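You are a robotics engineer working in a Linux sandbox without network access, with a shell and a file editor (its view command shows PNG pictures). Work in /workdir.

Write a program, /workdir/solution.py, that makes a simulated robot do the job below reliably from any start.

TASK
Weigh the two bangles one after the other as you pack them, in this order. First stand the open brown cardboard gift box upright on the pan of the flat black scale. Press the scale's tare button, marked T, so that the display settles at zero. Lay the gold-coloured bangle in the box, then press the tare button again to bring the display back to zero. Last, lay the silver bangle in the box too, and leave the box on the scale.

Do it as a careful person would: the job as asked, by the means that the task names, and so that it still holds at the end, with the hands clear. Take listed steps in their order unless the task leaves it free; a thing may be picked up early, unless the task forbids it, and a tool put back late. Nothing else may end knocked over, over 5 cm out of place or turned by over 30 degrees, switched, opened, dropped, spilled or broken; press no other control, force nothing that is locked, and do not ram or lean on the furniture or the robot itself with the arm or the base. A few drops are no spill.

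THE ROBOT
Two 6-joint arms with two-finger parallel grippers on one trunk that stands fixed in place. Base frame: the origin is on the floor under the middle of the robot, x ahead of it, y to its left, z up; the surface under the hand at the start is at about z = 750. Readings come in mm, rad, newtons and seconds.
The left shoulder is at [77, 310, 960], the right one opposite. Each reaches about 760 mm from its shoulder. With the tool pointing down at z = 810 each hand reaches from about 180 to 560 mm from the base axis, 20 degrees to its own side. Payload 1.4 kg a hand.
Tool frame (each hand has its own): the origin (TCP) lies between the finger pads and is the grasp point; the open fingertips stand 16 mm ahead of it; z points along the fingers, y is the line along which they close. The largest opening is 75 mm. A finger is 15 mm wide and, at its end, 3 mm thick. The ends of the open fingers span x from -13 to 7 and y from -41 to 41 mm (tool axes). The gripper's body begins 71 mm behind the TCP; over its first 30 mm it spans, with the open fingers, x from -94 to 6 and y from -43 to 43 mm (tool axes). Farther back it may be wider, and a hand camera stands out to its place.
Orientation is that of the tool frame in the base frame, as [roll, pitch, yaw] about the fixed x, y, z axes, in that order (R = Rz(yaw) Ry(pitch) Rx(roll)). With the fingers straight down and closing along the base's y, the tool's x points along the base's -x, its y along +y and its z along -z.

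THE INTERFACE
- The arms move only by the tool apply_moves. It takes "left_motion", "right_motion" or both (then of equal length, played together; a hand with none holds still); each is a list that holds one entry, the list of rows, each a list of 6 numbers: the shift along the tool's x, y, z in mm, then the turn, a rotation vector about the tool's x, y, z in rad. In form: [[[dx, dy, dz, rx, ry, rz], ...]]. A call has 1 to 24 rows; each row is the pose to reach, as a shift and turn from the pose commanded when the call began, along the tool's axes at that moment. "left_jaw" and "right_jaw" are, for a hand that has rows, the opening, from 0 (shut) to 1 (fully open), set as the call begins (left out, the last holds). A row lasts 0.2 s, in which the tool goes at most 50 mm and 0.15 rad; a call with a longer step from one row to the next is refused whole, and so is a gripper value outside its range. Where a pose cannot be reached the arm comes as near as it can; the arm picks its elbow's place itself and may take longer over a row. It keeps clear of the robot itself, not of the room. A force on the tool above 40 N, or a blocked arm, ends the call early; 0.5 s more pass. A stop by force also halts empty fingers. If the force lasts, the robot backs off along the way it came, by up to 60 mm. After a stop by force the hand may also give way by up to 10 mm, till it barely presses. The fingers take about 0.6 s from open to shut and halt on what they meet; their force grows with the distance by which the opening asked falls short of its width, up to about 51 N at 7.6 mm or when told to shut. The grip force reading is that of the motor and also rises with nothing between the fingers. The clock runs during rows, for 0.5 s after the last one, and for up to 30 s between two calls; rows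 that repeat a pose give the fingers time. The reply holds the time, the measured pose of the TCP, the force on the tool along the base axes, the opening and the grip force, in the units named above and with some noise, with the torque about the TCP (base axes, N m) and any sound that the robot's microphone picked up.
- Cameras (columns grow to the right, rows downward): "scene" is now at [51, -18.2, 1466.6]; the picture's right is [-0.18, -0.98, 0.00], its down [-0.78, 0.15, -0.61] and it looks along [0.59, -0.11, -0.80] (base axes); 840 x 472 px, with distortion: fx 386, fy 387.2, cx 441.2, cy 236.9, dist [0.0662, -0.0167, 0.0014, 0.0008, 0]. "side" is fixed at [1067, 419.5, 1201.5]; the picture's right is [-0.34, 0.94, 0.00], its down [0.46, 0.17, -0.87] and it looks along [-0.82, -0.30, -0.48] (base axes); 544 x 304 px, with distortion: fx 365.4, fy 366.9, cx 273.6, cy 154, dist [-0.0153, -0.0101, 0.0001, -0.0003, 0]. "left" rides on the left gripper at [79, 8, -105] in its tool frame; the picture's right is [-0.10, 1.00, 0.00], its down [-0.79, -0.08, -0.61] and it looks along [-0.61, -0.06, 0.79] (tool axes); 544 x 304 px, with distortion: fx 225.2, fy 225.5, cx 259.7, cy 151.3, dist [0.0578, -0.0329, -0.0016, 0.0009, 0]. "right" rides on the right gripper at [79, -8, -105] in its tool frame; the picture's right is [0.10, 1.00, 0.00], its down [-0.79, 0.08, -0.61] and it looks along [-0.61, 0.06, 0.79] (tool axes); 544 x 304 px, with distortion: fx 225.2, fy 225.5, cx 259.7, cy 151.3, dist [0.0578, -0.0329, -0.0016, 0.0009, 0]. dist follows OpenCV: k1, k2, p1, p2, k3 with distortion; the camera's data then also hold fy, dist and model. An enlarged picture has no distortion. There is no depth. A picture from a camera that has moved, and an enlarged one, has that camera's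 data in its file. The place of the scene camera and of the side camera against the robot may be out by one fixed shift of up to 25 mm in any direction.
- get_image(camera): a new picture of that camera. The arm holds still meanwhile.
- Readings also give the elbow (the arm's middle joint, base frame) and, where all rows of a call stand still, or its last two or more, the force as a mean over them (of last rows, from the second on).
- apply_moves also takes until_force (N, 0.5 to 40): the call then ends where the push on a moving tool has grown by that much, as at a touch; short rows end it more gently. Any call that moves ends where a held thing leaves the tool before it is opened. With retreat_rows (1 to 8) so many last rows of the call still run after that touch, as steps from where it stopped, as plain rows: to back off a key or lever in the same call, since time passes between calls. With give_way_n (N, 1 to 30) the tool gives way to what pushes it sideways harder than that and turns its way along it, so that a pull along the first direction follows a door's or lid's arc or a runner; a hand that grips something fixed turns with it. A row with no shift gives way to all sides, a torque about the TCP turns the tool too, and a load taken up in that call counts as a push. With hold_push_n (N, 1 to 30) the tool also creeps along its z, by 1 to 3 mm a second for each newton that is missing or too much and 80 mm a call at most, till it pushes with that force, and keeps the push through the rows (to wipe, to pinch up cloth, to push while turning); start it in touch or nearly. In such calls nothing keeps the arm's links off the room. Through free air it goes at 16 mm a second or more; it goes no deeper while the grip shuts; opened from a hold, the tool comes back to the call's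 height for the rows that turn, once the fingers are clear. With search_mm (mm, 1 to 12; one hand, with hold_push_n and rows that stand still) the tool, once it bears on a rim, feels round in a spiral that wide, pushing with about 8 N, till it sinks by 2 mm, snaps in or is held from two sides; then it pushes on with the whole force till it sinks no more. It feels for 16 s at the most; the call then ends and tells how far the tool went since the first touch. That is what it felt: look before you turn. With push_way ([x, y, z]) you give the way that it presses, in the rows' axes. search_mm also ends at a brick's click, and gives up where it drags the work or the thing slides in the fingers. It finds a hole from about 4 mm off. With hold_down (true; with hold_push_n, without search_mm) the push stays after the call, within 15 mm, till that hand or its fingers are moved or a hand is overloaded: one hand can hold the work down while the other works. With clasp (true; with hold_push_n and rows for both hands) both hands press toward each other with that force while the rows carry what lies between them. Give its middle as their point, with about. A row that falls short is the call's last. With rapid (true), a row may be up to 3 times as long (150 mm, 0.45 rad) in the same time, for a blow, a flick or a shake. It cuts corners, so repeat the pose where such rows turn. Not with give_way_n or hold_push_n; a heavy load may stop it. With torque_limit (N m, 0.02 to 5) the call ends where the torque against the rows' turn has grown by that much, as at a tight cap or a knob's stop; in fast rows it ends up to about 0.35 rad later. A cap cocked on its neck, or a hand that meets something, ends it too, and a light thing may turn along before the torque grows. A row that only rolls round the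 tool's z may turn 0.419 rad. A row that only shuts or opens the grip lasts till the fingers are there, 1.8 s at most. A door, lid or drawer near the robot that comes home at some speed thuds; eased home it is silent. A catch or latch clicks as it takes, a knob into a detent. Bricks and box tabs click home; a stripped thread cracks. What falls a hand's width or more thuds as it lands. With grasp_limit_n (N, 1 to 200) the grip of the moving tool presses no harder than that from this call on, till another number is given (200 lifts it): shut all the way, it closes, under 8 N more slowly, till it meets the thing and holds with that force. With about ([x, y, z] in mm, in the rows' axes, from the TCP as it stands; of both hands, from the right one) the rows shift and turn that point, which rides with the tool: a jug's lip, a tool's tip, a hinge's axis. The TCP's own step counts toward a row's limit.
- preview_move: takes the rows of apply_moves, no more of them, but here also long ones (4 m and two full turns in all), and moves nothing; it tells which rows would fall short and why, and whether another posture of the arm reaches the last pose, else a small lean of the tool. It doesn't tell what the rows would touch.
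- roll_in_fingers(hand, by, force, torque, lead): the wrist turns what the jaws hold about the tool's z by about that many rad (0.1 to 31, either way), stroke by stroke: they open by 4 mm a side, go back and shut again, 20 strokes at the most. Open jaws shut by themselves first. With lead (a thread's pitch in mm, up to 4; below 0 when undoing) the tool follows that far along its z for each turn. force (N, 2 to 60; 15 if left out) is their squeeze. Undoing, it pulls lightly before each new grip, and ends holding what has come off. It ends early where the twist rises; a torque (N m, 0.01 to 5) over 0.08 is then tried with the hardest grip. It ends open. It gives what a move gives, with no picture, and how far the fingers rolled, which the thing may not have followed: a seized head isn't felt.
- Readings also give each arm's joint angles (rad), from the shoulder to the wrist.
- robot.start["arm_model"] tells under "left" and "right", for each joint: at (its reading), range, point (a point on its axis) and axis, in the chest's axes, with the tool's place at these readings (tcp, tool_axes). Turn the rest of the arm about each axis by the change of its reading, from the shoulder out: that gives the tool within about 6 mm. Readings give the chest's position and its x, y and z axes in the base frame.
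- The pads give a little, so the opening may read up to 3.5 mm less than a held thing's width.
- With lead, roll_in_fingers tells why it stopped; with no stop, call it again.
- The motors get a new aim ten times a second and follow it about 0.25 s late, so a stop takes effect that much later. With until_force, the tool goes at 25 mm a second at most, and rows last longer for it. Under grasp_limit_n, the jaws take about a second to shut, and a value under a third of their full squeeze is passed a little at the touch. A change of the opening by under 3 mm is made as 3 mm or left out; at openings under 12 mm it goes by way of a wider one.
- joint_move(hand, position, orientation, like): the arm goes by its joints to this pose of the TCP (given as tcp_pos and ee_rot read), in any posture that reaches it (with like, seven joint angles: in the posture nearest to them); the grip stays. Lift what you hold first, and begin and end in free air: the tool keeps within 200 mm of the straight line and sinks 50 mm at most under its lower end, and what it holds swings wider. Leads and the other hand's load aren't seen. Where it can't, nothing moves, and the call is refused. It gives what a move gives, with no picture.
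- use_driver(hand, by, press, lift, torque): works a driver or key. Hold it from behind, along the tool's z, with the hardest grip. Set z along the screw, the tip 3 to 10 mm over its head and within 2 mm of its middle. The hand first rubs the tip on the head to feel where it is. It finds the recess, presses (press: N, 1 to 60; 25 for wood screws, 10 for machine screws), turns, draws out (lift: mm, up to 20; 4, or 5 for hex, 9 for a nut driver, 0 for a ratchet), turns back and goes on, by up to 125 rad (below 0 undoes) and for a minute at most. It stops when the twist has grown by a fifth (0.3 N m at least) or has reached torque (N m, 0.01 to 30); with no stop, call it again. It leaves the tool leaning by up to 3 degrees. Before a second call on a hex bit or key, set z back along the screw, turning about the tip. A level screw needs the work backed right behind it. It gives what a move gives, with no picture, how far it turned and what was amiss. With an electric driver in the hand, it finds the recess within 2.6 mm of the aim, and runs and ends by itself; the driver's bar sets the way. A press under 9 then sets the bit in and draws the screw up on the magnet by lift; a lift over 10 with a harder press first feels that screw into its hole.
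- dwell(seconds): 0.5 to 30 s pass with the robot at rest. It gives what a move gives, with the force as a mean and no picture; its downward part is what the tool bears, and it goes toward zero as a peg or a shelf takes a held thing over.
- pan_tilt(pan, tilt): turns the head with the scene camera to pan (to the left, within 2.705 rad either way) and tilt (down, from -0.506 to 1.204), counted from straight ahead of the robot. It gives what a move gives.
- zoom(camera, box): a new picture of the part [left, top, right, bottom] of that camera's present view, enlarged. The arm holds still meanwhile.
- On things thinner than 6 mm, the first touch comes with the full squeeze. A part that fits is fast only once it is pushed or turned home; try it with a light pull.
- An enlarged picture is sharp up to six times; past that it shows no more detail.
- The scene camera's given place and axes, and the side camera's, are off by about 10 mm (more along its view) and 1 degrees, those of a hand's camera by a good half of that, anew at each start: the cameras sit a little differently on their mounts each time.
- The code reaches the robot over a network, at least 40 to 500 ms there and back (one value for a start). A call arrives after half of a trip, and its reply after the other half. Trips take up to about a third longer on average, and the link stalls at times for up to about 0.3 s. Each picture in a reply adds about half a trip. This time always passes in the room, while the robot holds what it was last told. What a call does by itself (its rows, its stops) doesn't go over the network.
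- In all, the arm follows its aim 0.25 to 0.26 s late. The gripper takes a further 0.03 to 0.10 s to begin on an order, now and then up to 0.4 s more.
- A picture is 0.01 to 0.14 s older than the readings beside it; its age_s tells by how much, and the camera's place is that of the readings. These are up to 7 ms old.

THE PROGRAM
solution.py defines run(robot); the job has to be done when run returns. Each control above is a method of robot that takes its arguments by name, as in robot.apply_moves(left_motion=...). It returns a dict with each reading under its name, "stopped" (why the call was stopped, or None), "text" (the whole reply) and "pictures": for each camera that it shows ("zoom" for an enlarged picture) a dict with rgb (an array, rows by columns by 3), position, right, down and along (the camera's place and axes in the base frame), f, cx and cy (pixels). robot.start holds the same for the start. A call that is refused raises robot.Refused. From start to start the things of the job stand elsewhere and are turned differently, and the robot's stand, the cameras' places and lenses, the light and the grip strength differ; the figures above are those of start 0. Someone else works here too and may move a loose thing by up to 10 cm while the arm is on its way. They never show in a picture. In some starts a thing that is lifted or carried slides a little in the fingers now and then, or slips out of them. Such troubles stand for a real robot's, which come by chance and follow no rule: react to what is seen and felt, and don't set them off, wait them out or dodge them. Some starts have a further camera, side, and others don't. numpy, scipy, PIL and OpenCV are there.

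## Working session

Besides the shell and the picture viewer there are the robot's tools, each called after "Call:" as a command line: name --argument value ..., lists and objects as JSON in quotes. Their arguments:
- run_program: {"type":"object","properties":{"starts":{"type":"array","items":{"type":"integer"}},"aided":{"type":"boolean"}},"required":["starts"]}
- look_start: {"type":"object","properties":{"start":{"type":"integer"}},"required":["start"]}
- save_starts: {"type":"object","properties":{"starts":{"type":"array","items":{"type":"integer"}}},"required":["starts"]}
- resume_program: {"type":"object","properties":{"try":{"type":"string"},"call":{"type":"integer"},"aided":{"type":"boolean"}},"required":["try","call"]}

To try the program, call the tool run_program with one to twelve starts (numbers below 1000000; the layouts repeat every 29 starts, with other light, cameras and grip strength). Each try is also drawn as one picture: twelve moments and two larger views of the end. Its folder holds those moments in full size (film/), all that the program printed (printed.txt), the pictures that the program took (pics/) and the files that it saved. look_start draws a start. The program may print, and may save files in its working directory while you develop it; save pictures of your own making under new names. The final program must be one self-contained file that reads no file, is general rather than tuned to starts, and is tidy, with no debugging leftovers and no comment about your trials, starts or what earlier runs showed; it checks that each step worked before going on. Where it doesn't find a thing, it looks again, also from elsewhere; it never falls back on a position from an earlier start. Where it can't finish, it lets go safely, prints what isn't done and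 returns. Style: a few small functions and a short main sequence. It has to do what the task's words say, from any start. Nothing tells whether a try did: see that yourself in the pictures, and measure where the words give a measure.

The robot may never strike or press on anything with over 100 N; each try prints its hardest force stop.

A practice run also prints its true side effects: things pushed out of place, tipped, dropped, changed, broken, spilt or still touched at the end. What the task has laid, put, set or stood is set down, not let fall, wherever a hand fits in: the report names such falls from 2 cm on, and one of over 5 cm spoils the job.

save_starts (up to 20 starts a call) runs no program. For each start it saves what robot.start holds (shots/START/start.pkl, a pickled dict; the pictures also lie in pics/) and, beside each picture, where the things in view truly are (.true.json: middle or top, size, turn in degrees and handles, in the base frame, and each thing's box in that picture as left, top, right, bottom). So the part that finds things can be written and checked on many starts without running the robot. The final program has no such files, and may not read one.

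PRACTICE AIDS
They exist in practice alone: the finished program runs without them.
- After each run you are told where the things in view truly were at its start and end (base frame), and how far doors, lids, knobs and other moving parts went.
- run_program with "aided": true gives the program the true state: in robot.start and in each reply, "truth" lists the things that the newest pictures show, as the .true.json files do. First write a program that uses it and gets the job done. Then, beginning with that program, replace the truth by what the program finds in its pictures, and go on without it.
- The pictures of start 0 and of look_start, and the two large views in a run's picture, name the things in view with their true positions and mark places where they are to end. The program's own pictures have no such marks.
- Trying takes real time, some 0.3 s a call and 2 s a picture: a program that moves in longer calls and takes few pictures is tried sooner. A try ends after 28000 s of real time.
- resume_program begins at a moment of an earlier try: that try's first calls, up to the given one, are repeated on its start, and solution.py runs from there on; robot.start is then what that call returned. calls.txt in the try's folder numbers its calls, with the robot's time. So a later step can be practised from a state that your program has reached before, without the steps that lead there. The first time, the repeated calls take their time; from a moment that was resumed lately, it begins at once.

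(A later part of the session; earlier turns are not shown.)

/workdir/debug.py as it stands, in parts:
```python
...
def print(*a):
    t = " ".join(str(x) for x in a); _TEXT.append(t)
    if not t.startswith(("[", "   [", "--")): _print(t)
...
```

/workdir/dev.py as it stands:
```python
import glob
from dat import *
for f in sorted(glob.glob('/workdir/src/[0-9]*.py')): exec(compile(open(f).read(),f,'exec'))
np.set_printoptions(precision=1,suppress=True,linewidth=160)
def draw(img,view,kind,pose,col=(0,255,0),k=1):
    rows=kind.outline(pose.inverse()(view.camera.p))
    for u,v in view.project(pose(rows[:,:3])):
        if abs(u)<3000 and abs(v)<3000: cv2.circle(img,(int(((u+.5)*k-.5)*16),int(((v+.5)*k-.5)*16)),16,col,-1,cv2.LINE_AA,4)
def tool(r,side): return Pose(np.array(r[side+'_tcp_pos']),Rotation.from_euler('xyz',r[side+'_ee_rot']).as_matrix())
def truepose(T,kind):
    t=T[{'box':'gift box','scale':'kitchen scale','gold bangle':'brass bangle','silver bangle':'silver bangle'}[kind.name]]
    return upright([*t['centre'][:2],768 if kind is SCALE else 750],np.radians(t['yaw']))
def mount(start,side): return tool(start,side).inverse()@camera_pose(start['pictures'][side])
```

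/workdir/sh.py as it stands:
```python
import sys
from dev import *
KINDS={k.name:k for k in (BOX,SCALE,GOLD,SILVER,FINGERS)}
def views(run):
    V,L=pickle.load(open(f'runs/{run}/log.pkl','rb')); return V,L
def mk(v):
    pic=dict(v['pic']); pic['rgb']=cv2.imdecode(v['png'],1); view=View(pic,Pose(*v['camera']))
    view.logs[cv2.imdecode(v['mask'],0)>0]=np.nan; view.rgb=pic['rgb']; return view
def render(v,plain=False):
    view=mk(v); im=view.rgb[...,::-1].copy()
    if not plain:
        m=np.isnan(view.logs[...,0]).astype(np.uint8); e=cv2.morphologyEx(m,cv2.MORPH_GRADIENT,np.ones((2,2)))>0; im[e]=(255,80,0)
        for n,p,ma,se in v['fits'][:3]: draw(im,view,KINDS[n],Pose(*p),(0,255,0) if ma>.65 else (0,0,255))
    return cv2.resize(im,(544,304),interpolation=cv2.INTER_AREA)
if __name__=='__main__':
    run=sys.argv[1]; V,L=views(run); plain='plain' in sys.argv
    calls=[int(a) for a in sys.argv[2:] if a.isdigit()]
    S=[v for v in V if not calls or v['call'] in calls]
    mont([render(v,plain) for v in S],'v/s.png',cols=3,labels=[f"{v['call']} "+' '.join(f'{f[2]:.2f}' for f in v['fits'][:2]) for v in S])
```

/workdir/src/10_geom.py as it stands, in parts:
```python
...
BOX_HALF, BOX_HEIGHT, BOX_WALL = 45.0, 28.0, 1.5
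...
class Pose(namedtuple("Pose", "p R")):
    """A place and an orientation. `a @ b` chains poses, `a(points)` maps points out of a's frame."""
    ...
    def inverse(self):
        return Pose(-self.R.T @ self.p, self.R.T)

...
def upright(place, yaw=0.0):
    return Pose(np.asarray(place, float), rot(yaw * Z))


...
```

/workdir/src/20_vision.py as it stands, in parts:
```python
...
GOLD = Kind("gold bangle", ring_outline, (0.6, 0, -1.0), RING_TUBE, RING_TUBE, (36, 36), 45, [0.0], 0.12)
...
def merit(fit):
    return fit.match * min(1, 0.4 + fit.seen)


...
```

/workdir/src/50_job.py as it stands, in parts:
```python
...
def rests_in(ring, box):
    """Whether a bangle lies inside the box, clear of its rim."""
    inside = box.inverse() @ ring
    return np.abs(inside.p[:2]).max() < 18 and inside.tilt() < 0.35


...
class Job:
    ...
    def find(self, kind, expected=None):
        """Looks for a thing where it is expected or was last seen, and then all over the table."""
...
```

```bash
cd /workdir && cat src/50_job.py debug.py ed.py
```

```text
# ---------------------------------------------------------------- handling

HOVER = 80.0


def look(hand, kind, expected):
    """Finds a thing with the hand's camera, drawing back for a wider view if need be."""
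    for radius in (50, 110, 110):
        pose = hand.see(kind, expected, radius)
        if pose is not None:
            return pose
        hand.go(backed(hand.pose, 40))
    raise Trouble(f"the {hand.side} hand can't see the {kind.name}")


def line_up(hand, kind, place, aims, clearance, opening):
    """Follows a thing by the hand's camera till the hand is `clearance` short of the best of its aims."""
    distance = HOVER
    hand.travel(backed(choose(hand, aims(place)).tool, distance), opening=opening)
    for turn in range(9):
        before, near = hand.pose, distance == clearance
        place = look(hand, kind, place)
        aim = choose(hand, aims(place), firmness=turn)
        off = apart(backed(aim.tool, distance), hand.pose)
        if near and off < 4 + turn:
            return aim
        if near and apart(before, hand.pose) > 20:
            clearance = min(clearance + 15, HOVER)
        elif near and off > 30:
            hand.go(backed(hand.pose, HOVER - clearance))
        distance = HOVER if off > 30 and turn < 4 else clearance
        hand.follow(hand.route(backed(aim.tool, distance)), stride=20)
    raise Trouble(f"the {hand.side} hand can't line up with the {kind.name}")


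def take(hand, kind, place, picks):
    """Pinches a thing by its wall."""
    aim = line_up(hand, kind, place, picks, 35 if kind is BOX else 20, PINCH_OPENING)
    if kind is BOX:
        hand.go(aim.tool, stride=8)
    else:
        hand.touch_down(aim.tool)
    if apart(hand.pose, aim.tool) > 14:
        hand.release(PINCH_OPENING)
        raise Trouble(f"the fingers don't get down to the {kind.name}")
    hand.grip(0, rows=6, grasp_limit_n=20)


def grasp_seen(hand, kind, grasp):
    """The tool's pose in the frame of the thing that it holds, which may have slid or swung in the fingers."""
    expected = hand.pose @ grasp.inverse()
    view = hand.view(disc(expected(kind.level * Z), kind.size + 15))
    slack = [15 if kind is BOX else 2] * 3 + [0.2] * 3
    swings = [0 * Z] + [way * 0.2 * axis for axis in hand.pose.R.T[:2] for way in (1, -1)]
    fit = max((refine(view, kind, expected.turned(rot(swing), hand.pose.p), slack=slack, pivot=grasp(TIP))
               for swing in swings), key=merit)
    if merit(fit) > (0.45 if kind is BOX else 0.6) and np.linalg.norm(fit.pose(grasp(TIP)) - hand.pose(TIP)) < 20:
        return fit.pose.inverse() @ hand.pose
    if kind is BOX or hand.opening < 2:
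        raise Trouble(f"the {kind.name} isn't in the {hand.side} hand")
    return grasp


def underside(kind, thing):
    return thing(disc(0 * Z, 0.8 * kind.size))[:, 2].min()


def carry(hand, kind, grasp, goal):
    """Takes a held thing to the goal low over the table, at the goal's height for the last stretch."""
    route = hand.route(goal)
    things = [pose @ grasp.inverse() for pose in route]
    lowest = np.array([underside(kind, thing) for thing in things])
    left = np.array([np.linalg.norm(flat(thing.p - things[-1].p)) for thing in things])
    if left[0] > 20:
        wanted = np.interp(left, [120, max(left[0], 140)], [lowest[-1], lowest[0]])
        route = [pose.moved(up * Z) for pose, up in zip(route, wanted - lowest)]
        hand.rise(route[0].p[2])
    hand.follow(route, stride=20)


def put(hand, kind, grasp, base_kind, base, settings):
    """Carries a held thing over the scale or the box, lines it up by sight, and lowers it till it rests."""
    held = grasp_seen(hand, kind, grasp)
    for turn in range(9):
        aim = choose(hand, settings(base, held if kind is BOX else grasp), firmness=max(0, turn - 1))
        lift = base.p[2] + base_kind.level + 13 - underside(kind, aim.tool @ held.inverse())
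        hover = aim.tool.moved(lift * Z + (kind is not BOX) * flat(base.p - aim.thing.p))
        if turn and apart(hover.moved((hand.pose.p[2] - hover.p[2]) * Z), hand.pose) < 3 + turn / 2:
            if hand.touch_down(aim.tool) < 14:
                return base
            hand.rise(hover.p[2])
        carry(hand, kind, held, hover)
        held = grasp_seen(hand, kind, held)
        seen = hand.see(base_kind, base, hidden=held_solids(kind, hand.pose @ held.inverse()))
        if seen is None and base_kind is BOX:
            raise Trouble("the box is no longer seen where it was")
        base = seen or base
    raise Trouble(f"the {kind.name} can't be set down")


def transfer(hands, kind, place, picks, base_kind, base, settings):
    """Moves a thing onto the scale or into the box; if that fails, it is set back where it was taken from."""
    hand, hold = plan_transfer(hands, kind, lambda hold: picks(place, hold), lambda grasp: settings(base, grasp))
    grasp = pinch(kind, hold)
    hand.misses.append(hold)
    hand.travel(backed(choose(hand, settings(base, grasp)).tool, HOVER), opening=FULL_OPENING)
    hand.calibrate()
    base, lean = hand.see(base_kind, base) or base, hand.lean
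    take(hand, kind, place, lambda place: picks(place, hold))
    origin, hand.lean = Pose(hand.read.p, lean @ hand.read.R), lean
    try:
        hand.rise(origin.p[2] + 28)
        base = put(hand, kind, grasp, base_kind, base, settings)
    except Trouble:
        if hand.opening > 0.2:
            carry(hand, kind, grasp, origin.moved(max(hand.pose.p[2] - origin.p[2], 15) * Z))
            hand.touch_down(origin)
        raise
    finally:
        hand.release(PINCH_OPENING if kind is BOX else 13)
    hand.misses.pop()
    return hand, base


def rests_in(ring, box):
    """Whether a bangle lies inside the box, clear of its rim."""
    inside = box.inverse() @ ring
    return np.abs(inside.p[:2]).max() < 18 and inside.tilt() < 0.35


# ---------------------------------------------------------------- the job

class Job:
    """The steps of the job. Each looks afresh with the arms parked, and raises Trouble unless it is seen to be done."""

    def __init__(self, robot):
        self.robot, self.head = robot, Head(robot)
        self.hands, self.places = [Hand(robot, "left"), Hand(robot, "right")], {}

    def find(self, kind, expected=None):
        """Looks for a thing where it is expected or was last seen, and then all over the table."""
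        expected = expected or self.places.get(kind.name)
        place = expected and self.head.see(kind, expected, 30)
        if place is None:
            heights = SCALE_HEIGHT + np.array([0, -20, 20]) if kind is SCALE else np.array([0, SCALE_HEIGHT])
            place = self.head.search(kind, TABLE_Z + heights)
        self.places[kind.name] = place
        return place

    def park(self):
        for hand in self.hands:
            hand.park()

    def survey(self):
        for hand in self.hands:
            hand.calibrate()
        for kind in (SCALE, BOX, GOLD, SILVER):
            self.find(kind)

    def stand_box(self):
        """Stands the box on the pan unless it is there already, and returns its pose."""
        for _ in range(3):
            scale, box = self.find(SCALE), self.find(BOX)
            if np.linalg.norm(flat(box.p - scale(PAN))) < 20 and box.tilt() < 0.15:
                return box
            reached = [scale(PAN), self.places[GOLD.name].p, self.places[SILVER.name].p]
            packer = min(self.hands, key=lambda hand: np.linalg.norm(flat(reached - hand.base), axis=1).max())
            transfer(self.hands, BOX, box, box_picks, SCALE, scale, lambda scale, grasp: box_settings(scale, grasp, packer))
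            self.places[BOX.name] = upright(scale(PAN))
            self.park()
        raise Trouble("the box doesn't stay on the pan")

    def pack(self, kind):
        box, ring = self.stand_box(), self.find(kind)
        if rests_in(ring, box):
            return
        others = [(other, self.places[other.name]) for other in (SCALE, BOX, GOLD, SILVER) if other is not kind]
        hand, near_box = transfer(self.hands, kind, ring, lambda ring, hold: ring_picks(ring, hold, others),
                                  BOX, box, ring_settings)
        self.places[kind.name] = box.moved(BOX_WALL * Z)
        near_box = hand.see(BOX, near_box, 30) or near_box
        if not rests_in(look(hand, kind, near_box.moved(BOX_WALL * Z)), near_box):
            raise Trouble(f"the {kind.name} isn't seen to lie in the box")

    def tare(self):
        self.stand_box()
        scale = self.places[SCALE.name]
        hand = min(self.hands, key=lambda hand: cheapest(hand, presses(scale)).cost
                   + np.linalg.norm(scale(BUTTON) - hand.base) / 100 + 3 * len(hand.misses))
        hand.misses.append("press")
        aim = line_up(hand, SCALE, scale, presses, 20, 0)
        hand.touch_down(aim.tool, push=28)
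        clicked = hand.clicked
        hand.rise(aim.tool.p[2] + 50)
        self.robot.dwell(seconds=1.5)
        close_by = shows_zero(hand.view(disc(aim.thing(DISPLAY), 45)), hand.see(SCALE, aim.thing) or aim.thing)
        self.park()
        scale = self.find(SCALE)
        readings = [close_by, shows_zero(self.head.view(disc(scale(DISPLAY), 45)), scale)]
        if not (True in readings or (clicked and False not in readings)):
            raise Trouble("the display isn't at zero")

    def persist(self, step, tries=6):
        """Tries a step till it checks out."""
        for hand in self.hands:
            hand.misses.clear()
        for _ in range(tries):
            try:
                self.park()
                step()
                return True
            except (Trouble, self.robot.Refused) as trouble:
                print(f"Setback: {trouble}")
        return False


def run(robot):
    job = Job(robot)
    steps = [("find the scale, the box and the bangles", job.survey),
             ("stand the box on the scale", job.stand_box),
             ("tare the box", job.tare),
             ("lay the gold bangle in the box", lambda: job.pack(GOLD)),
             ("tare the gold bangle", job.tare),
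             ("lay the silver bangle in the box", lambda: job.pack(SILVER)),
             ("leave the box on the scale", job.stand_box)]
    for k, (_, step) in enumerate(steps):
        if not job.persist(step):
            job.persist(job.park, tries=2)
            print("Not done:", "; ".join(words for words, _ in steps[k:]))
            return
    print("Done: both bangles are weighed and lie in the box on the scale.")


# ================= development logging (not part of the final program)
import pickle, time, traceback
np.set_printoptions(precision=1, suppress=True, linewidth=200)
_LOG, _N, _CALL = [], [0], [0]
_TEXT, _print = [], print
def print(*a):
    t = " ".join(str(x) for x in a); _TEXT.append(t)
    if not t.startswith(("[", "   [", "--")): _print(t)
_View_init = View.__init__
_VIEWS = []
def _init(self, picture, camera=None):
    _View_init(self, picture, camera); self.rgb = picture["rgb"]; self.pic = picture; self.fits = []; self.args = []; self.call = _CALL[0]
    _VIEWS.append(self)
View.__init__ = _init
_depth = [0]
def _wrapfit(fn):
    def inner(view, kind, *a, **k):
        _depth[0] += 1; t = time.process_time()
        try: fit = fn(view, kind, *a, **k)
        finally: _depth[0] -= 1
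        if _depth[0] == 0:
            view.fits.append((kind.name, tuple(fit.pose), fit.match, fit.seen)); view.args.append((fn.__name__, tuple(a[0]), a[1:]))
            if fn.__name__ == 'find' or (len(view.fits) < 2 and fit.match > .25):
                print(f"   [{view.call}] {fn.__name__} {kind.name} m{fit.match:.2f} s{fit.seen:.2f} p{fit.pose.p} d{fit.pose.p - a[0].p} yaw{np.degrees(heading(fit.pose.R[:, 0])):.0f} tilt{np.degrees(fit.pose.tilt()):.1f} cpu{time.process_time() - t:.1f}")
        return fit
    return inner
refine, find = _wrapfit(refine), _wrapfit(find)
_play = Hand.play
def _logplay(self, poses, opening=None, **o):
    try: _play(self, poses, opening, **o)
    finally:
        g = poses[-1]
        print(f"[{_CALL[0]}] {self.side[0]} n{len(poses)} to{g.p} err{self.pose.p - g.p} ang{np.degrees(rotvec(self.pose.R @ g.R.T))} w{self.opening} {'CLICK' if self.clicked else ''} { {k: v for k, v in o.items() if k != 'free'} or ''} {self.stopped or ''}")
Hand.play = _logplay
def _named(name):
    fn = globals()[name]
    def inner(*a, **k):
        print("--", name, *[x.name for x in a if isinstance(x, Kind)][:1], *[x for x in a if isinstance(x, Hold)])
        return fn(*a, **k)
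    globals()[name] = inner
for _n in ("take", "put", "transfer"):
    if _n in globals(): _named(_n)
_sz, _ri = shows_zero, rests_in
def shows_zero(view, scale):
    z = _sz(view, scale); print(f"   [{view.call}] zero {z}")
    if not z: print("ZERO?", z, view.call)
    return z
def rests_in(ring, box):
    i = box.inverse() @ ring; z = _ri(ring, box)
    if np.linalg.norm(i.p) < 70: print("inside", z, i.p, "tilt", round(np.degrees(i.tilt()), 1), "call", _CALL[0])
    return z
_sb = Job.stand_box
def _stand(self):
    b = _sb(self); print("   [] on pan", self.places["scale"].inverse()(b.p) - PAN); return b
Job.stand_box = _stand
_pk = Job.pack
def _pack(self, kind):
    _pk(self, kind); self.park(); box = self.find(BOX); ring = self.head.see(kind, box.moved(BOX_WALL * Z), 30)
    print("head check", kind.name, ring is not None and rests_in(ring, box))
Job.pack = _pack
_gs = grasp_seen
def grasp_seen(hand, kind, grasp):
    g = _gs(hand, kind, grasp); d = grasp.inverse() @ g; a = np.degrees(rotvec(d.R))
    print(f"   [{_CALL[0]}] held shift", (g.inverse() .p - grasp.inverse().p), "turn", a); return g
class _Robot:
    def __init__(s, r): s._r = r; s.start = r.start; s.Refused = r.Refused
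    def __getattr__(s, n):
        def call(**k):
            r = getattr(s._r, n)(**k); _CALL[0] += 1
            _LOG.append((_CALL[0], n, {a: b for a, b in r.items() if a != "pictures"}))
            if r.get("heard") and r.get("heard") != "click": print("   SOUND", r.get("heard"), "call", _CALL[0])
            if r.get("stopped"): print("   STOP", r.get("stopped"), "call", _CALL[0])
            return r
        return call
_run = run
def run(robot):
    try: _run(_Robot(robot))
    except Exception as e: print('CRASH', repr(e), [f.lineno for f in traceback.extract_tb(e.__traceback__)])
    finally:
        out = []
        open("debug.txt", "w").write("\n".join(_TEXT))
        for v in _VIEWS:
            pic = {k: x for k, x in v.pic.items() if k != "rgb"}
            out.append(dict(call=v.call, png=cv2.imencode(".png", v.rgb)[1], pic=pic, camera=tuple(v.camera), fits=v.fits, args=v.args, mask=cv2.imencode(".png", np.isnan(v.logs[..., 0]).astype(np.uint8))[1]))
        pickle.dump((out, _LOG), open("log.pkl", "wb"))
def sub(p,a,b):
    s=open(p).read(); assert s.count(a)==1,(p,a,s.count(a)); open(p,'w').write(s.replace(a,b))
def span(p,a,b,new):
    s=open(p).read(); i=s.index(a); j=s.index(b,i) if b else len(s); open(p,'w').write(s[:i]+new+s[j:])
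G,V,A,P,J=['/workdir/src/'+n for n in ('10_geom.py','20_vision.py','30_arm.py','40_plan.py','50_job.py')]
```

```bash
cd /workdir && cat t28.py | head -60; cat t24.py | head -60; ls runs | tail -30; nproc
```

```text
from sh import *
import os,collections
R=collections.defaultdict(list)
for run in sorted(os.listdir('runs')):
    if run[:3] not in sys.argv[1:] or run=='012_start136': continue
    V,L=views(run)
    for v in V:
        if not v['fits']: continue
        head=v['camera'][0][2]>1200; fn=v['args'][0][0]
        if fn=='refine' and head: continue
        n,p,m,s=max(v['fits'],key=lambda f:f[2]*min(1,.4+f[3]))
        inbox=n.endswith('bangle') and fn=='find' and v['args'][0][1][0][2]>762
        R[('head' if head else 'hand',fn,n,'inbox' if inbox else '')].append((m*min(1,.4+s),run[4:].replace('start',''),v['call']))
for k in sorted(R):
    a=sorted(R[k]); print(k,len(a),'med %.2f'%np.median([x[0] for x in a]),' '.join(f'{m:.2f}@{r}:{c}' for m,r,c in a[:7]))
from sh import *
import time
S=pickle.load(open('scaleset.pkl','rb')); rng=np.random.default_rng(int(sys.argv[1])); part=int(sys.argv[1])%2
n=0;t0=time.time(); M=[]; E=[]
for i,(k,(v,p,m,s,head)) in enumerate(S.items()):
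    if i%2!=part or head: continue
    view=mk(v); tp=Pose(*p)
    if k==('011_start78',66): continue
    tcp=view.camera.p+view.camera.R[:,2]*130
    turn=rot(np.r_[rng.normal(0,.04,2),0])@levelling(tp.R[:,2])
    view.camera=view.camera.turned(turn,tcp); tp=tp.turned(turn,tcp)
    ex=upright(tp.p+rng.uniform(-1,1,3)*[25,25,12],heading(tp.R[:,0])+rng.uniform(-.1,.1))
    f=find(view,SCALE,ex,50); d=max(np.linalg.norm(f.pose(q)-tp(q)) for q in (PAN,BUTTON)); n+=1
    E.append(d); M.append(merit(f))
    if d>4 or not believable(f): print(k,f'ref {m:.2f}/{s:.2f} got {f.match:.2f}/{f.seen:.2f} merit {merit(f):.2f}',believable(f),'pan',f.pose(PAN)-tp(PAN),'button',f.pose(BUTTON)-tp(BUTTON),f'tilt {np.degrees(tp.tilt()):.1f} {np.degrees(f.pose.tilt()):.1f}',flush=True)
print(n,np.percentile(M,[0,5,25,50])*100,np.percentile(E,[50,90,95,100]),(time.time()-t0)/n)
011_start47
011_start48
011_start61
011_start78
011_start81
011_start92
012_start116
012_start117
012_start118
012_start120
012_start122
012_start123
012_start124
012_start126
012_start136
012_start137
012_start138
012_start141
013_start136
013_start141
013_start142
013_start143
013_start144
013_start148
013_start154
013_start165
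013_start167
013_start168
013_start169
013_start170
2
```

```bash
cd /workdir && cat runs/013_start170/debug.txt | cut -c1-190 | head -230
```

```text
[1] l n23 to[  10.9  676.8 1000. ] err[ 0.4 -1.   4.2] ang[ 0.6 -0.  -0.1] w75.0   
[3] r n30 to[  10.9 -676.8 1000. ] err[-0.7 -1.2  0.5] ang[-0.5 -0.1 -0. ] w75.0   
   [4] refine fingers m1.00 s1.27 p[-2.6 -5.5 -2.1] d[-2.6 -5.5 -2.1] yaw0 tilt0.2 cpu0.0
   [5] refine fingers m1.00 s1.27 p[-1.  -4.9 -2.4] d[-1.  -4.9 -2.4] yaw-0 tilt0.1 cpu0.0
   [7] refine scale m0.89 s1.36 p[512.4  52.9 771.9] d[-0.6 -1.1  3.9] yaw-136 tilt0.8 cpu0.0
   [8] find scale m1.00 s1.36 p[511.6  52.6 773.8] d[ 10.6   1.6 -14.2] yaw-136 tilt0.8 cpu0.0
   [9] refine box m0.65 s1.18 p[754.1 243.1 752.8] d[-1.9 -0.9  2.8] yaw-3 tilt0.3 cpu0.0
   [10] find box m0.78 s1.18 p[754.4 242.5 752.5] d[ 16.4   4.5 -15.5] yaw87 tilt0.1 cpu1.5
   [11] refine gold bangle m0.91 s1.00 p[338.    1.8 749.2] d[ 0.  -0.2 -0.8] yaw0 tilt1.0 cpu0.0
   [12] find gold bangle m0.97 s1.00 p[337.9   0.8 749. ] d[-0.1 -1.2 -1. ] yaw-0 tilt0.5 cpu0.0
   [13] refine silver bangle m0.97 s1.00 p[ 385.2 -172.4  748.8] d[ 1.2 -0.4 -1.2] yaw0 tilt0.2 cpu0.0
   [14] find silver bangle m0.92 s1.00 p[ 382.4 -172.2  753.9] d[  6.4  -4.2 -14.1] yaw0 tilt0.7 cpu0.6
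   [15] find scale m1.00 s1.36 p[501.8  54.7 767.9] d[ 0.   0.  -0.1] yaw-136 tilt0.1 cpu0.0
   [16] find box m0.90 s1.18 p[754.7 241.9 750.9] d[ 0.3 -0.6 -1.6] yaw87 tilt0.1 cpu1.3
-- transfer box
[18] l n45 to[465.8  50.3 872.2] err[-0.6 -0.2 -2.7] ang[-0.   0.1 -0. ] w75.0   
   [19] find scale m0.99 s1.04 p[508.4  57.7 769.7] d[7.4 3.9 1.7] yaw-140 tilt1.8 cpu0.0
-- take box
[20] l n11 to[661.8 254.8 841.6] err[-1.6  0.3 -3.3] ang[0.2 0.4 0.1] w24.1   
   [21] find box m0.93 s1.16 p[756.2 254.7 752.3] d[ 1.5 12.8  1.3] yaw85 tilt3.0 cpu1.4
[22] l n3 to[689.3 260.  806.6] err[-0.5  1.1 -2.5] ang[0.1 0.3 0. ] w24.1   
   [23] find box m0.94 s1.09 p[756.1 251.7 753.3] d[-0.4  1.4  0.5] yaw85 tilt0.2 cpu0.0
[24] l n5 to[708.7 256.3 778.8] err[-0.5 -0.9 -2.3] ang[-0.1  0.1 -0.3] w24.1   
[25] l n6 to[708.2 255.4 776.5] err[ 0.7  0.7 -1.7] ang[0.2 0.1 0.3] w0.6  {'grasp_limit_n': 20} 
[26] l n3 to[708.9 256.1 802.8] err[0.7 0.2 2. ] ang[ 0.  -0.2  0. ] w0.6   
-- put box
   [27] refine box m0.87 s0.86 p[759.7 248.9 809. ] d[-0.  -2.1 -0.4] yaw-96 tilt34.4 cpu0.0
   [27] held shift [-2.1 -0.   0.6] turn [-0.1  0.5 -0.2]
[28] l n20 to[468.9  46.7 806.4] err[-2.4  1.1  2.4] ang[ 0.1  0.4 -0.3] w0.8   
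   [29] refine box m0.95 s0.86 p[509.9  40.1 781.4] d[ 0.   0.4 -2.1] yaw-98 tilt0.5 cpu0.0
   [29] held shift [ 0.6 -0.1  2. ] turn [-0.1  0.1  0.1]
   [30] find scale m0.93 s0.97 p[504.7  54.2 770.2] d[-1.  -1.9  1.7] yaw-140 tilt0.8 cpu0.0
[31] l n1 to[467.4  44.6 804.7] err[1.4 0.2 1.2] ang[-0.   0.1 -0.2] w0.8   
[32] l n1 to[467.4  44.6 799.7] err[ 0.3  0.3 -0.2] ang[-0.  -0.1 -0. ] w0.8   
[33] l n1 to[467.4  44.6 794.7] err[-0.3 -0.5  2.2] ang[ 0.1 -0.  -0.1] w0.8   
[34] l n1 to[467.4  44.6 789.7] err[0.8 1.  6.7] ang[ 0.1 -0.   0.2] w0.8   
[35] l n2 to[467.4  44.6 784.7] err[-0.2 -0.7 11.8] ang[ 0.1 -0.  -0.1] w0.8   
[36] l n5 to[467.2  43.9 796.5] err[ 0.2  0.5 -0.6] ang[ 0.1  0.1 -0.1] w23.8   
[37] l n6 to[467.8  47.7 840.8] err[ 1.8 -1.  -1.2] ang[ 0.   0.1 -0.2] w23.8   
[38] l n2 to[470.   49.2 874.5] err[ 1.8 -0.6 -0.9] ang[0. 0. 0.] w23.8   
[40] l n45 to[  10.9  676.8 1000. ] err[ 2.7 -3.3  0.8] ang[-0.2 -0.1 -0.2] w74.5   
   [41] find scale m1.00 s1.36 p[500.9  53.8 768.1] d[-0.2 -0.   0.1] yaw-136 tilt0.0 cpu0.0
   [42] find box m0.96 s1.19 p[504.7  34.8 772.2] d[-8.8 -6.   4.2] yaw-4 tilt0.3 cpu0.0
   [] on pan [10.6 -2.1  4.2]
   [43] find scale m1.00 s1.36 p[501.5  53.8 767.6] d[ 0.2  0.1 -0.4] yaw-136 tilt0.1 cpu0.0
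   [44] find box m0.96 s1.19 p[504.4  36.1 771.7] d[-0.3  1.3 -0.5] yaw-4 tilt0.2 cpu0.0
   [] on pan [10.3 -1.9  3.7]
[46] l n31 to[402.4  79.  867. ] err[ 0.8  0.2 -0.2] ang[ 0.1 -0.3 -0.1] w0.0   
   [47] find scale m1.00 s1.13 p[494.2  51.3 763.9] d[-6.5 -3.5 -4.1] yaw-140 tilt1.2 cpu0.0
[48] l n4 to[399.9  81.8 805. ] err[-1.1  1.2 -2. ] ang[0.2 0.2 0.1] w0.0   
   [49] find scale m0.94 s0.72 p[497.   51.7 766.6] d[0.7 0.9 0.6] yaw-140 tilt0.2 cpu0.0
[50] l n2 to[400.5  82.3 793.7] err[-1.   0.5 -0.4] ang[0.3 0.1 0.1] w0.0   
[51] l n1 to[400.5  82.3 788.7] err[-0.9  1.4 -0.7] ang[0.3 0.1 0.1] w0.0   
[52] l n1 to[400.5  82.3 783.7] err[-1.4 -0.1  0.5] ang[ 0.2  0.2 -0.2] w0.0 CLICK  
[53] l n5 to[399.1  82.2 835.7] err[ 0.1  0.3 -0.3] ang[-0.1  0.1  0. ] w0.0   
   [56] find scale m0.99 s0.89 p[496.2  51.  766.6] d[-0.9 -0.7 -0.1] yaw-140 tilt0.3 cpu0.0
   [55] zero None
ZERO? None 55
[57] l n2 to[399.2  82.5 850. ] err[ 0.6 -0.2  1. ] ang[-0.  -0.1 -0. ] w0.0   
[59] l n32 to[  10.9  676.8 1000. ] err[0.8 0.3 2.7] ang[ 0.1 -0.3 -0.1] w75.0   
   [60] find scale m1.00 s1.36 p[500.4  54.8 768.4] d[-0.2 -0.1  0.4] yaw-136 tilt0.1 cpu0.0
   [61] zero True
   [62] find scale m1.00 s1.36 p[500.8  54.1 768. ] d[ 0. -0.  0.] yaw-136 tilt0.1 cpu0.0
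   [63] find box m0.96 s1.14 p[505.4  34.8 771.2] d[ 1.  -1.3 -0.5] yaw-4 tilt0.2 cpu0.0
   [] on pan [ 9.9 -1.7  3.2]
   [64] find gold bangle m0.97 s1.00 p[337.6  -0.5 748.8] d[-0.2 -1.3 -0.2] yaw-0 tilt0.5 cpu0.0
-- transfer gold bangle
[66] l n34 to[479.   45.4 868.9] err[ 0.1 -0.6 -1.6] ang[0.1 0.  0. ] w75.0   
   [67] find box m0.95 s1.10 p[503.9  38.4 767.9] d[-1.5  3.6 -3.3] yaw-8 tilt0.1 cpu0.0
-- take gold bangle
[68] l n7 to[309.5  16.9 845. ] err[ 0.4 -1.1  1.8] ang[-0.2 -0.   0.1] w39.1   
   [69] find gold bangle m0.81 s1.00 p[336.9   0.9 745.2] d[-0.8  1.5 -3.6] yaw-0 tilt2.5 cpu0.6
[70] l n4 to[305.6  15.1 781. ] err[-0.   2.3 -1.3] ang[ 0.1  0.1 -0.1] w24.1   
   [71] find gold bangle m0.90 s0.82 p[332.1  -0.7 749.5] d[-1.7  1.6  4.5] yaw0 tilt3.9 cpu0.6
[72] l n2 to[305.8  15.9 787.7] err[ 0.1 -0.7 -0. ] ang[ 0.1  0.  -0.2] w24.1   
   [73] find gold bangle m0.84 s0.82 p[339.    0.7 745.4] d[ 5.   2.2 -6.3] yaw-0 tilt3.0 cpu0.6
[74] l n2 to[308.9  17.  780.4] err[-0.9  0.6 -1.4] ang[ 0.4  0.2 -0. ] w24.1   
   [75] find gold bangle m0.93 s0.82 p[333.5  -1.6 749.3] d[-3.5 -1.1  4.9] yaw0 tilt1.8 cpu0.6
[76] l n1 to[306.   16.5 773.4] err[-1.4  0.6 -1.5] ang[ 0.4  0.3 -0.2] w24.1   
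[77] l n1 to[306.   16.5 768.4] err[-0.3  1.2 -0.4] ang[0.2 0.1 0. ] w24.1   
[78] l n1 to[306.   16.5 763.4] err[-1.4  0.5  4. ] ang[ 0.2  0.1 -0.2] w23.9   
[79] l n2 to[306.   16.5 758.4] err[-0.4  1.2  8.6] ang[0.1 0.2 0.2] w23.9   
[80] l n6 to[305.6  17.7 767. ] err[ 1.6 -1.   0.4] ang[-0.3 -0.3  0.1] w5.3  {'grasp_limit_n': 20} 
[81] l n3 to[307.2  16.7 795.4] err[ 0.6  0.3 -0.6] ang[0.2 0.2 0. ] w5.3   
-- put gold bangle
   [82] refine gold bangle m1.00 s0.65 p[335.2   0.6 776.8] d[-0.6 -0.1 -0.6] yaw60 tilt2.5 cpu0.0
   [82] held shift [0.4 0.5 0.5] turn [ 0.1 -1.8 -5.8]
[83] l n12 to[475.1  54.8 826.6] err[ 0.1  0.7 -0.4] ang[ 0.3  0.4 -0. ] w5.3   
   [84] refine gold bangle m0.62 s0.65 p[503.2  39.8 809. ] d[-0.1  0.6 -0.4] yaw57 tilt1.6 cpu0.0
   [84] held shift [-0.5  0.4  0.4] turn [0.7 0.9 0.8]
   [85] find box m0.93 s0.75 p[503.7  40.2 767.4] d[-0.2  1.6 -0.6] yaw83 tilt0.3 cpu1.3
[86] l n5 to[478.1  52.5 793.1] err[-2.1 -0.6 -2.8] ang[ 0.3  0.5 -0.1] w4.9   
[87] l n1 to[478.1  52.5 788.1] err[-0.5  1.3 -1.7] ang[0.2 0.3 0.2] w4.9   
[88] l n1 to[478.1  52.5 783.1] err[-1.  -0.1  2.9] ang[ 0.2  0.2 -0.1] w4.9   
[89] l n2 to[478.1  52.5 778.1] err[-0.6  0.9  7.4] ang[0.1 0.3 0. ] w4.9   
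[90] l n2 to[478.1  52.5 773.1] err[-1.  -0.1 12.2] ang[ 0.2  0.3 -0.2] w4.9   
[91] l n5 to[477.1  52.4 785.3] err[-0.3 -0.3  0.3] ang[ 0.1 -0.  -0. ] w12.9   
[92] l n6 to[477.   51.9 830.6] err[ 1.1 -0.  -0.4] ang[0.2 0.  0. ] w12.9   
[93] l n2 to[478.3  51.7 865.2] err[ 0.  -0.9  1. ] ang[0. 0. 0.] w12.9   
   [94] find box m0.94 s1.05 p[502.3  39.1 767.9] d[-1.7 -0.9  0.3] yaw82 tilt0.2 cpu0.0
   [95] find gold bangle m0.81 s1.00 p[501.   33.6 776.4] d[-0.9 -5.5  7.2] yaw0 tilt3.6 cpu0.6
inside True [-0.3 -2.1  8.6] tilt 0.0 call 95
[97] l n34 to[  10.9  676.8 1000. ] err[ 0.5 -2.4  2.4] ang[-0.1  0.2 -0.1] w74.7   
   [98] find box m0.97 s1.14 p[504.8  35.3 770.3] d[-0.6  0.4 -1. ] yaw-4 tilt0.0 cpu0.0
   [99] find gold bangle m0.75 s1.00 p[499.1  31.7 781.9] d[-5.7 -3.6 10.1] yaw0 tilt1.4 cpu0.6
inside True [-5.4 -3.9 11.6] tilt 1.3 call 99
head check gold bangle True
   [100] find scale m1.00 s1.36 p[501.1  53.5 768. ] d[-0.1  0.   0. ] yaw-136 tilt0.1 cpu0.0
   [101] find box m0.97 s1.14 p[504.5  36.3 770.1] d[-0.2  1.1 -0.2] yaw-4 tilt0.2 cpu0.0
   [] on pan [10.  -2.4  2.1]
[103] l n32 to[402.6  78.7 867. ] err[-1.3  0.6 -3.4] ang[ 0.1  0.4 -0. ] w0.0   
   [104] find scale m1.00 s1.08 p[499.3  55.1 768.4] d[-1.6  0.7  0.4] yaw-140 tilt3.7 cpu0.0
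[105] l n4 to[399.1  81.4 805. ] err[-1.1  1.  -1.4] ang[ 0.4  0.1 -0. ] w0.0   
   [106] find scale m0.95 s0.77 p[495.3  50.  765.6] d[-0.2 -0.3 -0.4] yaw-140 tilt0.5 cpu0.0
[107] l n2 to[399.   80.8 793.2] err[-3.6  1.9 -3. ] ang[ 0.5  1.  -0. ] w0.0   
[108] l n1 to[399.   80.8 788.2] err[-1.2  0.8 -0.8] ang[ 0.3  0.4 -0. ] w0.0   
[109] l n1 to[399.   80.8 783.2] err[-0.8  1.   1.9] ang[0.2 0.6 0.1] w0.0   
[110] l n1 to[399.   80.8 778.2] err[-0.9  0.4  5.5] ang[ 0.3  0.4 -0. ] w0.0 CLICK  
[111] l n5 to[398.1  81.2 835.2] err[0.4 0.2 1.1] ang[0. 0. 0.] w0.0   
   [114] find scale m0.98 s0.88 p[495.8  50.  767. ] d[0.4 0.3 0.8] yaw-140 tilt0.2 cpu0.0
   [113] zero None
ZERO? None 113
[115] l n2 to[398.5  81.4 850. ] err[ 1.1 -0.4  1.2] ang[0. 0. 0.] w0.0   
[117] l n32 to[  10.9  676.8 1000. ] err[ 1.8 -0.5  4.5] ang[ 0.4 -0.2 -0. ] w74.7   
   [118] find scale m1.00 s1.36 p[501.1  54.5 767.9] d[ 0.2  0.  -0.1] yaw-136 tilt0.1 cpu0.0
   [119] zero True
   [120] find scale m1.00 s1.36 p[501.4  53.9 767.7] d[ 0.2  0.1 -0.3] yaw-136 tilt0.1 cpu0.0
   [121] find box m0.97 s1.14 p[503.8  36.7 770.5] d[-0.7  0.3  0.4] yaw-4 tilt0.2 cpu0.0
   [] on pan [10.3 -2.6  2.5]
   [122] find silver bangle m1.00 s1.00 p[ 381.7 -172.6  752.8] d[-0.7 -0.3 -1.1] yaw-0 tilt0.5 cpu0.0
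-- transfer silver bangle
[124] r n38 to[470.4  27.5 867.8] err[-0.7  1.2 -4. ] ang[-0.3  0.4  0.2] w75.0   
   [125] find box m0.95 s1.10 p[507.9  56.1 772.7] d[ 4.1 19.4  2.2] yaw-3 tilt1.4 cpu0.6
-- take silver bangle
[126] r n10 to[ 350.9 -184.8  848.9] err[ 1.  -0.4  2.3] ang[ 0.2 -0.3 -0.1] w24.5   
   [127] find silver bangle m1.00 s1.00 p[ 389.5 -161.7  751.3] d[ 7.8 10.9 -1.5] yaw-0 tilt0.2 cpu0.0
[128] r n4 to[ 358.3 -173.9  787.2] err[-0.5 -0.2 -0.7] ang[-0.  -0.   0.2] w24.5   
   [129] find silver bangle m1.00 s0.83 p[ 387.8 -159.9  751.1] d[-1.2  1.7 -0. ] yaw-0 tilt0.5 cpu0.0
[130] r n2 to[ 357.4 -172.2  775.4] err[-1.   0.2  0.3] ang[0.1 0.1 0. ] w24.5   
[131] r n1 to[ 357.4 -172.2  770.4] err[-1.  -0.1  0.3] ang[-0.1 -0.1  0.2] w24.5   
[132] r n1 to[ 357.4 -172.2  765.4] err[0.3 0.1 0.8] ang[ 0.2  0.  -0.1] w24.5   
[133] r n1 to[ 357.4 -172.2  760.4] err[0.2 0.8 5.1] ang[ 0.1 -0.1  0.2] w24.3   
[134] r n6 to[ 357.6 -171.4  765.5] err[0.7 0.3 0.7] ang[-0.1 -0.1 -0.1] w3.8  {'grasp_limit_n': 20} 
[135] r n3 to[ 358.3 -171.1  794.2] err[0.3 0.3 0.2] ang[0. 0. 0.] w4.0   
-- put silver bangle
   [136] refine silver bangle m1.00 s0.68 p[ 388.5 -157.7  778.5] d[-0.8  0.8  0.1] yaw-68 tilt1.6 cpu0.0
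   [136] held shift [ 1.  -0.5 -0.1] turn [ 1.5 -0.6  1.6]
[137] r n16 to[473.7  43.8 829.6] err[-1.  -0.6  1.4] ang[-0.1  0.2  0.1] w4.0   
   [138] refine silver bangle m0.98 s0.68 p[504.4  54.8 817.3] d[ 0.2 -0.1  0.1] yaw-72 tilt6.2 cpu0.0
   [138] held shift [ 0.  -0.1 -0.6] turn [ 0.7  0.4 -5.1]
   [139] find box m0.97 s0.78 p[504.5  55.  771. ] d[-1.7  0.2 -0.6] yaw-3 tilt1.1 cpu0.0
[140] r n5 to[476.3  46.1 796.2] err[ 0.1 -0.7 -2.3] ang[-0.4  0.4 -0.2] w4.0   
[141] r n1 to[476.3  46.1 791.2] err[0.1 0.3 2.9] ang[-0.1  0.2  0.1] w4.0   
[142] r n1 to[476.3  46.1 786.2] err[-0.5  0.7  6.5] ang[-0.1  0.3  0. ] w4.0   
[143] r n2 to[476.3  46.1 781.2] err[ 0.3 -0.3 11. ] ang[-0.1  0.3 -0.1] w4.0   
[144] r n5 to[476.6  45.8 792.2] err[ 1.  -0.1  0.9] ang[-0.1 -0.2  0. ] w12.9   
[145] r n6 to[474.7  45.  838. ] err[0.2 0.4 0.1] ang[-0.4  0.2  0.1] w12.9   
[146] r n2 to[472.7  45.  873. ] err[1.  0.5 1.7] ang[ 0.2 -0.3  0.1] w12.9   
   [147] find box m0.98 s1.09 p[505.4  54.1 771.8] d[0.9 0.2 1. ] yaw-3 tilt0.1 cpu0.0
   [148] find silver bangle m1.00 s1.00 p[508.6  58.9 777.5] d[3.1 4.6 4.1] yaw0 tilt2.0 cpu0.2
inside True [-0.4  3.8  4.4] tilt 0.0 call 148
[150] r n39 to[  10.9 -676.8 1000. ] err[ 0.3  2.3 -0.1] ang[ 0.1 -0.1  0. ] w75.0   
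   [151] find box m0.95 s1.14 p[504.   36.9 771.1] d[0.2 0.3 0.5] yaw-4 tilt0.3 cpu0.0
   [152] find silver bangle m0.92 s1.00 p[513.5  42.3 768.7] d[ 9.4  5.4 -3.9] yaw0 tilt1.0 cpu0.6
inside True [ 9.1  6.  -2.4] tilt 1.3 call 152
head check silver bangle True
   [153] find scale m1.00 s1.36 p[500.3  54.8 768.4] d[-0.3 -0.1  0.4] yaw-136 tilt0.1 cpu0.0
   [154] find box m0.94 s1.19 p[504.4  35.8 771.5] d[ 0.4 -1.2  0.4] yaw-4 tilt0.2 cpu0.0
   [] on pan [10.2 -2.6  3.5]
Done: both bangles are weighed and lie in the box on the scale.
```

```bash
cd /workdir && cat sh.py | head -50; cat > t29.py <<'E'
from sh import *
import os,collections
R=collections.defaultdict(list)
for run in sorted(os.listdir('runs')):
    if run[:3] not in ('012','013') or run in('012_start136','012_start141'): continue
    V,L=views(run)
    # stage: 0 before gold is in the box, 1 after
    gin=[v['call'] for v in V if v['fits'] and v['args'][0][0]=='find' and v['fits'][0][0]=='gold bangle' and v['args'][0][1][0][2]>762]
    sin=[v['call'] for v in V if v['fits'] and v['args'][0][0]=='find' and v['fits'][0][0]=='silver bangle' and v['args'][0][1][0][2]>762]
    gheld=[v['call'] for v in V if v['fits'] and v['args'][0][0]=='refine' and v['fits'][0][0]=='gold bangle' and v['camera'][0][2]<1200]
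    sheld=[v['call'] for v in V if v['fits'] and v['args'][0][0]=='refine' and v['fits'][0][0]=='silver bangle' and v['camera'][0][2]<1200]
    if not gin or not sheld: continue
    done=set()
    for v in V:
        if not v['fits'] or v['args'][0][0]!='find' or v['fits'][0][0]!='box': continue
        n,p,m,s=v['fits'][0]; head=v['camera'][0][2]>1200
        if p[0][2]<761 or m<.7: continue
        stage='empty' if v['call']<gheld[0] else 'full' if gin[0]-2<=v['call']<sheld[0] else None
        if stage is None or (head,stage) in done: continue
        done.add((head,stage))
        view=mk(v); box=Pose(*p)
        f=find(view,GOLD,upright(box.p+BOX_WALL*Z),20)
        i=box.inverse()@f.pose
        R[head,stage].append((round(merit(f),2),bool(rests_in(f.pose,box)),run[9:],v['call']))
for k in sorted(R): print(k,sorted(R[k]))
E
python3 t29.py
```

```text
import sys
from dev import *
KINDS={k.name:k for k in (BOX,SCALE,GOLD,SILVER,FINGERS)}
def views(run):
    V,L=pickle.load(open(f'runs/{run}/log.pkl','rb')); return V,L
def mk(v):
    pic=dict(v['pic']); pic['rgb']=cv2.imdecode(v['png'],1); view=View(pic,Pose(*v['camera']))
    view.logs[cv2.imdecode(v['mask'],0)>0]=np.nan; view.rgb=pic['rgb']; return view
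def render(v,plain=False):
    view=mk(v); im=view.rgb[...,::-1].copy()
    if not plain:
        m=np.isnan(view.logs[...,0]).astype(np.uint8); e=cv2.morphologyEx(m,cv2.MORPH_GRADIENT,np.ones((2,2)))>0; im[e]=(255,80,0)
        for n,p,ma,se in v['fits'][:3]: draw(im,view,KINDS[n],Pose(*p),(0,255,0) if ma>.65 else (0,0,255))
    return cv2.resize(im,(544,304),interpolation=cv2.INTER_AREA)
if __name__=='__main__':
    run=sys.argv[1]; V,L=views(run); plain='plain' in sys.argv
    calls=[int(a) for a in sys.argv[2:] if a.isdigit()]
    S=[v for v in V if not calls or v['call'] in calls]
    mont([render(v,plain) for v in S],'v/s.png',cols=3,labels=[f"{v['call']} "+' '.join(f'{f[2]:.2f}' for f in v['fits'][:2]) for v in S])
(np.False_, 'empty') [(np.float64(0.09), False, '143', 23), (np.float64(0.13), True, '168', 68), (np.float64(0.15), True, '124', 73), (np.float64(0.15), True, '167', 66), (np.float64(0.16), True, '154', 76), (np.float64(0.17), False, '141', 72), (np.float64(0.17), True, '122', 74), (np.float64(0.17), True, '123', 70), (np.float64(0.17), True, '126', 68), (np.float64(0.17), True, '138', 69), (np.float64(0.17), True, '144', 80), (np.float64(0.18), False, '116', 69), (np.float64(0.18), True, '136', 61), (np.float64(0.18), True, '165', 69), (np.float64(0.19), False, '169', 68), (np.float64(0.19), True, '117', 69), (np.float64(0.19), True, '120', 70), (np.float64(0.19), True, '137', 71), (np.float64(0.19), True, '148', 72), (np.float64(0.2), True, '142', 68), (np.float64(0.21), True, '118', 67), (np.float64(0.23), False, '170', 67)]
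(np.False_, 'full') [(np.float64(0.23), False, '141', 86), (np.float64(0.24), True, '144', 95), (np.float64(0.24), True, '154', 92), (np.float64(0.28), True, '116', 83), (np.float64(0.32), True, '138', 82), (np.float64(0.33), False, '168', 82), (np.float64(0.34), False, '122', 88), (np.float64(0.35), False, '143', 95), (np.float64(0.39), False, '117', 88), (np.float64(0.41), True, '169', 85), (np.float64(0.44), False, '142', 82), (np.float64(0.5), True, '126', 85), (np.float64(0.56), False, '123', 85), (np.float64(0.64), True, '165', 95), (np.float64(0.67), True, '148', 94), (np.float64(0.68), True, '118', 95), (np.float64(0.7), True, '137', 100), (np.float64(0.7), True, '167', 88), (np.float64(0.73), True, '120', 93), (np.float64(0.75), True, '170', 94), (np.float64(0.77), True, '136', 86), (np.float64(0.78), True, '124', 95)]
(np.True_, 'empty') [(np.float64(0.09), False, '143', 52), (np.float64(0.09), True, '120', 44), (np.float64(0.09), True, '122', 49), (np.float64(0.1), False, '169', 43), (np.float64(0.1), True, '144', 53), (np.float64(0.11), False, '117', 42), (np.float64(0.11), False, '142', 42), (np.float64(0.11), True, '116', 43), (np.float64(0.11), True, '124', 48), (np.float64(0.11), True, '148', 47), (np.float64(0.11), True, '154', 48), (np.float64(0.11), True, '168', 42), (np.float64(0.12), False, '137', 45), (np.float64(0.12), True, '123', 45), (np.float64(0.13), False, '165', 39), (np.float64(0.13), True, '118', 42), (np.float64(0.13), True, '126', 42), (np.float64(0.13), True, '136', 39), (np.float64(0.13), True, '138', 47), (np.float64(0.13), True, '167', 44), (np.float64(0.15), True, '141', 46), (np.float64(0.15), True, '170', 42)]
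(np.True_, 'full') [(np.float64(0.57), True, '138', 94), (np.float64(0.57), True, '169', 98), (np.float64(0.58), True, '148', 98), (np.float64(0.59), True, '165', 99), (np.float64(0.6), True, '154', 105), (np.float64(0.6), True, '167', 91), (np.float64(0.61), True, '137', 104), (np.float64(0.62), True, '116', 96), (np.float64(0.62), True, '117', 101), (np.float64(0.62), True, '142', 95), (np.float64(0.66), True, '124', 99), (np.float64(0.66), True, '168', 95), (np.float64(0.67), True, '144', 109), (np.float64(0.68), True, '122', 100), (np.float64(0.72), True, '136', 90), (np.float64(0.74), True, '143', 111), (np.float64(0.74), True, '170', 98), (np.float64(0.75), True, '118', 99), (np.float64(0.75), True, '120', 98), (np.float64(0.77), True, '141', 103), (np.float64(0.86), True, '123', 98), (np.float64(0.86), True, '126', 98)]
```

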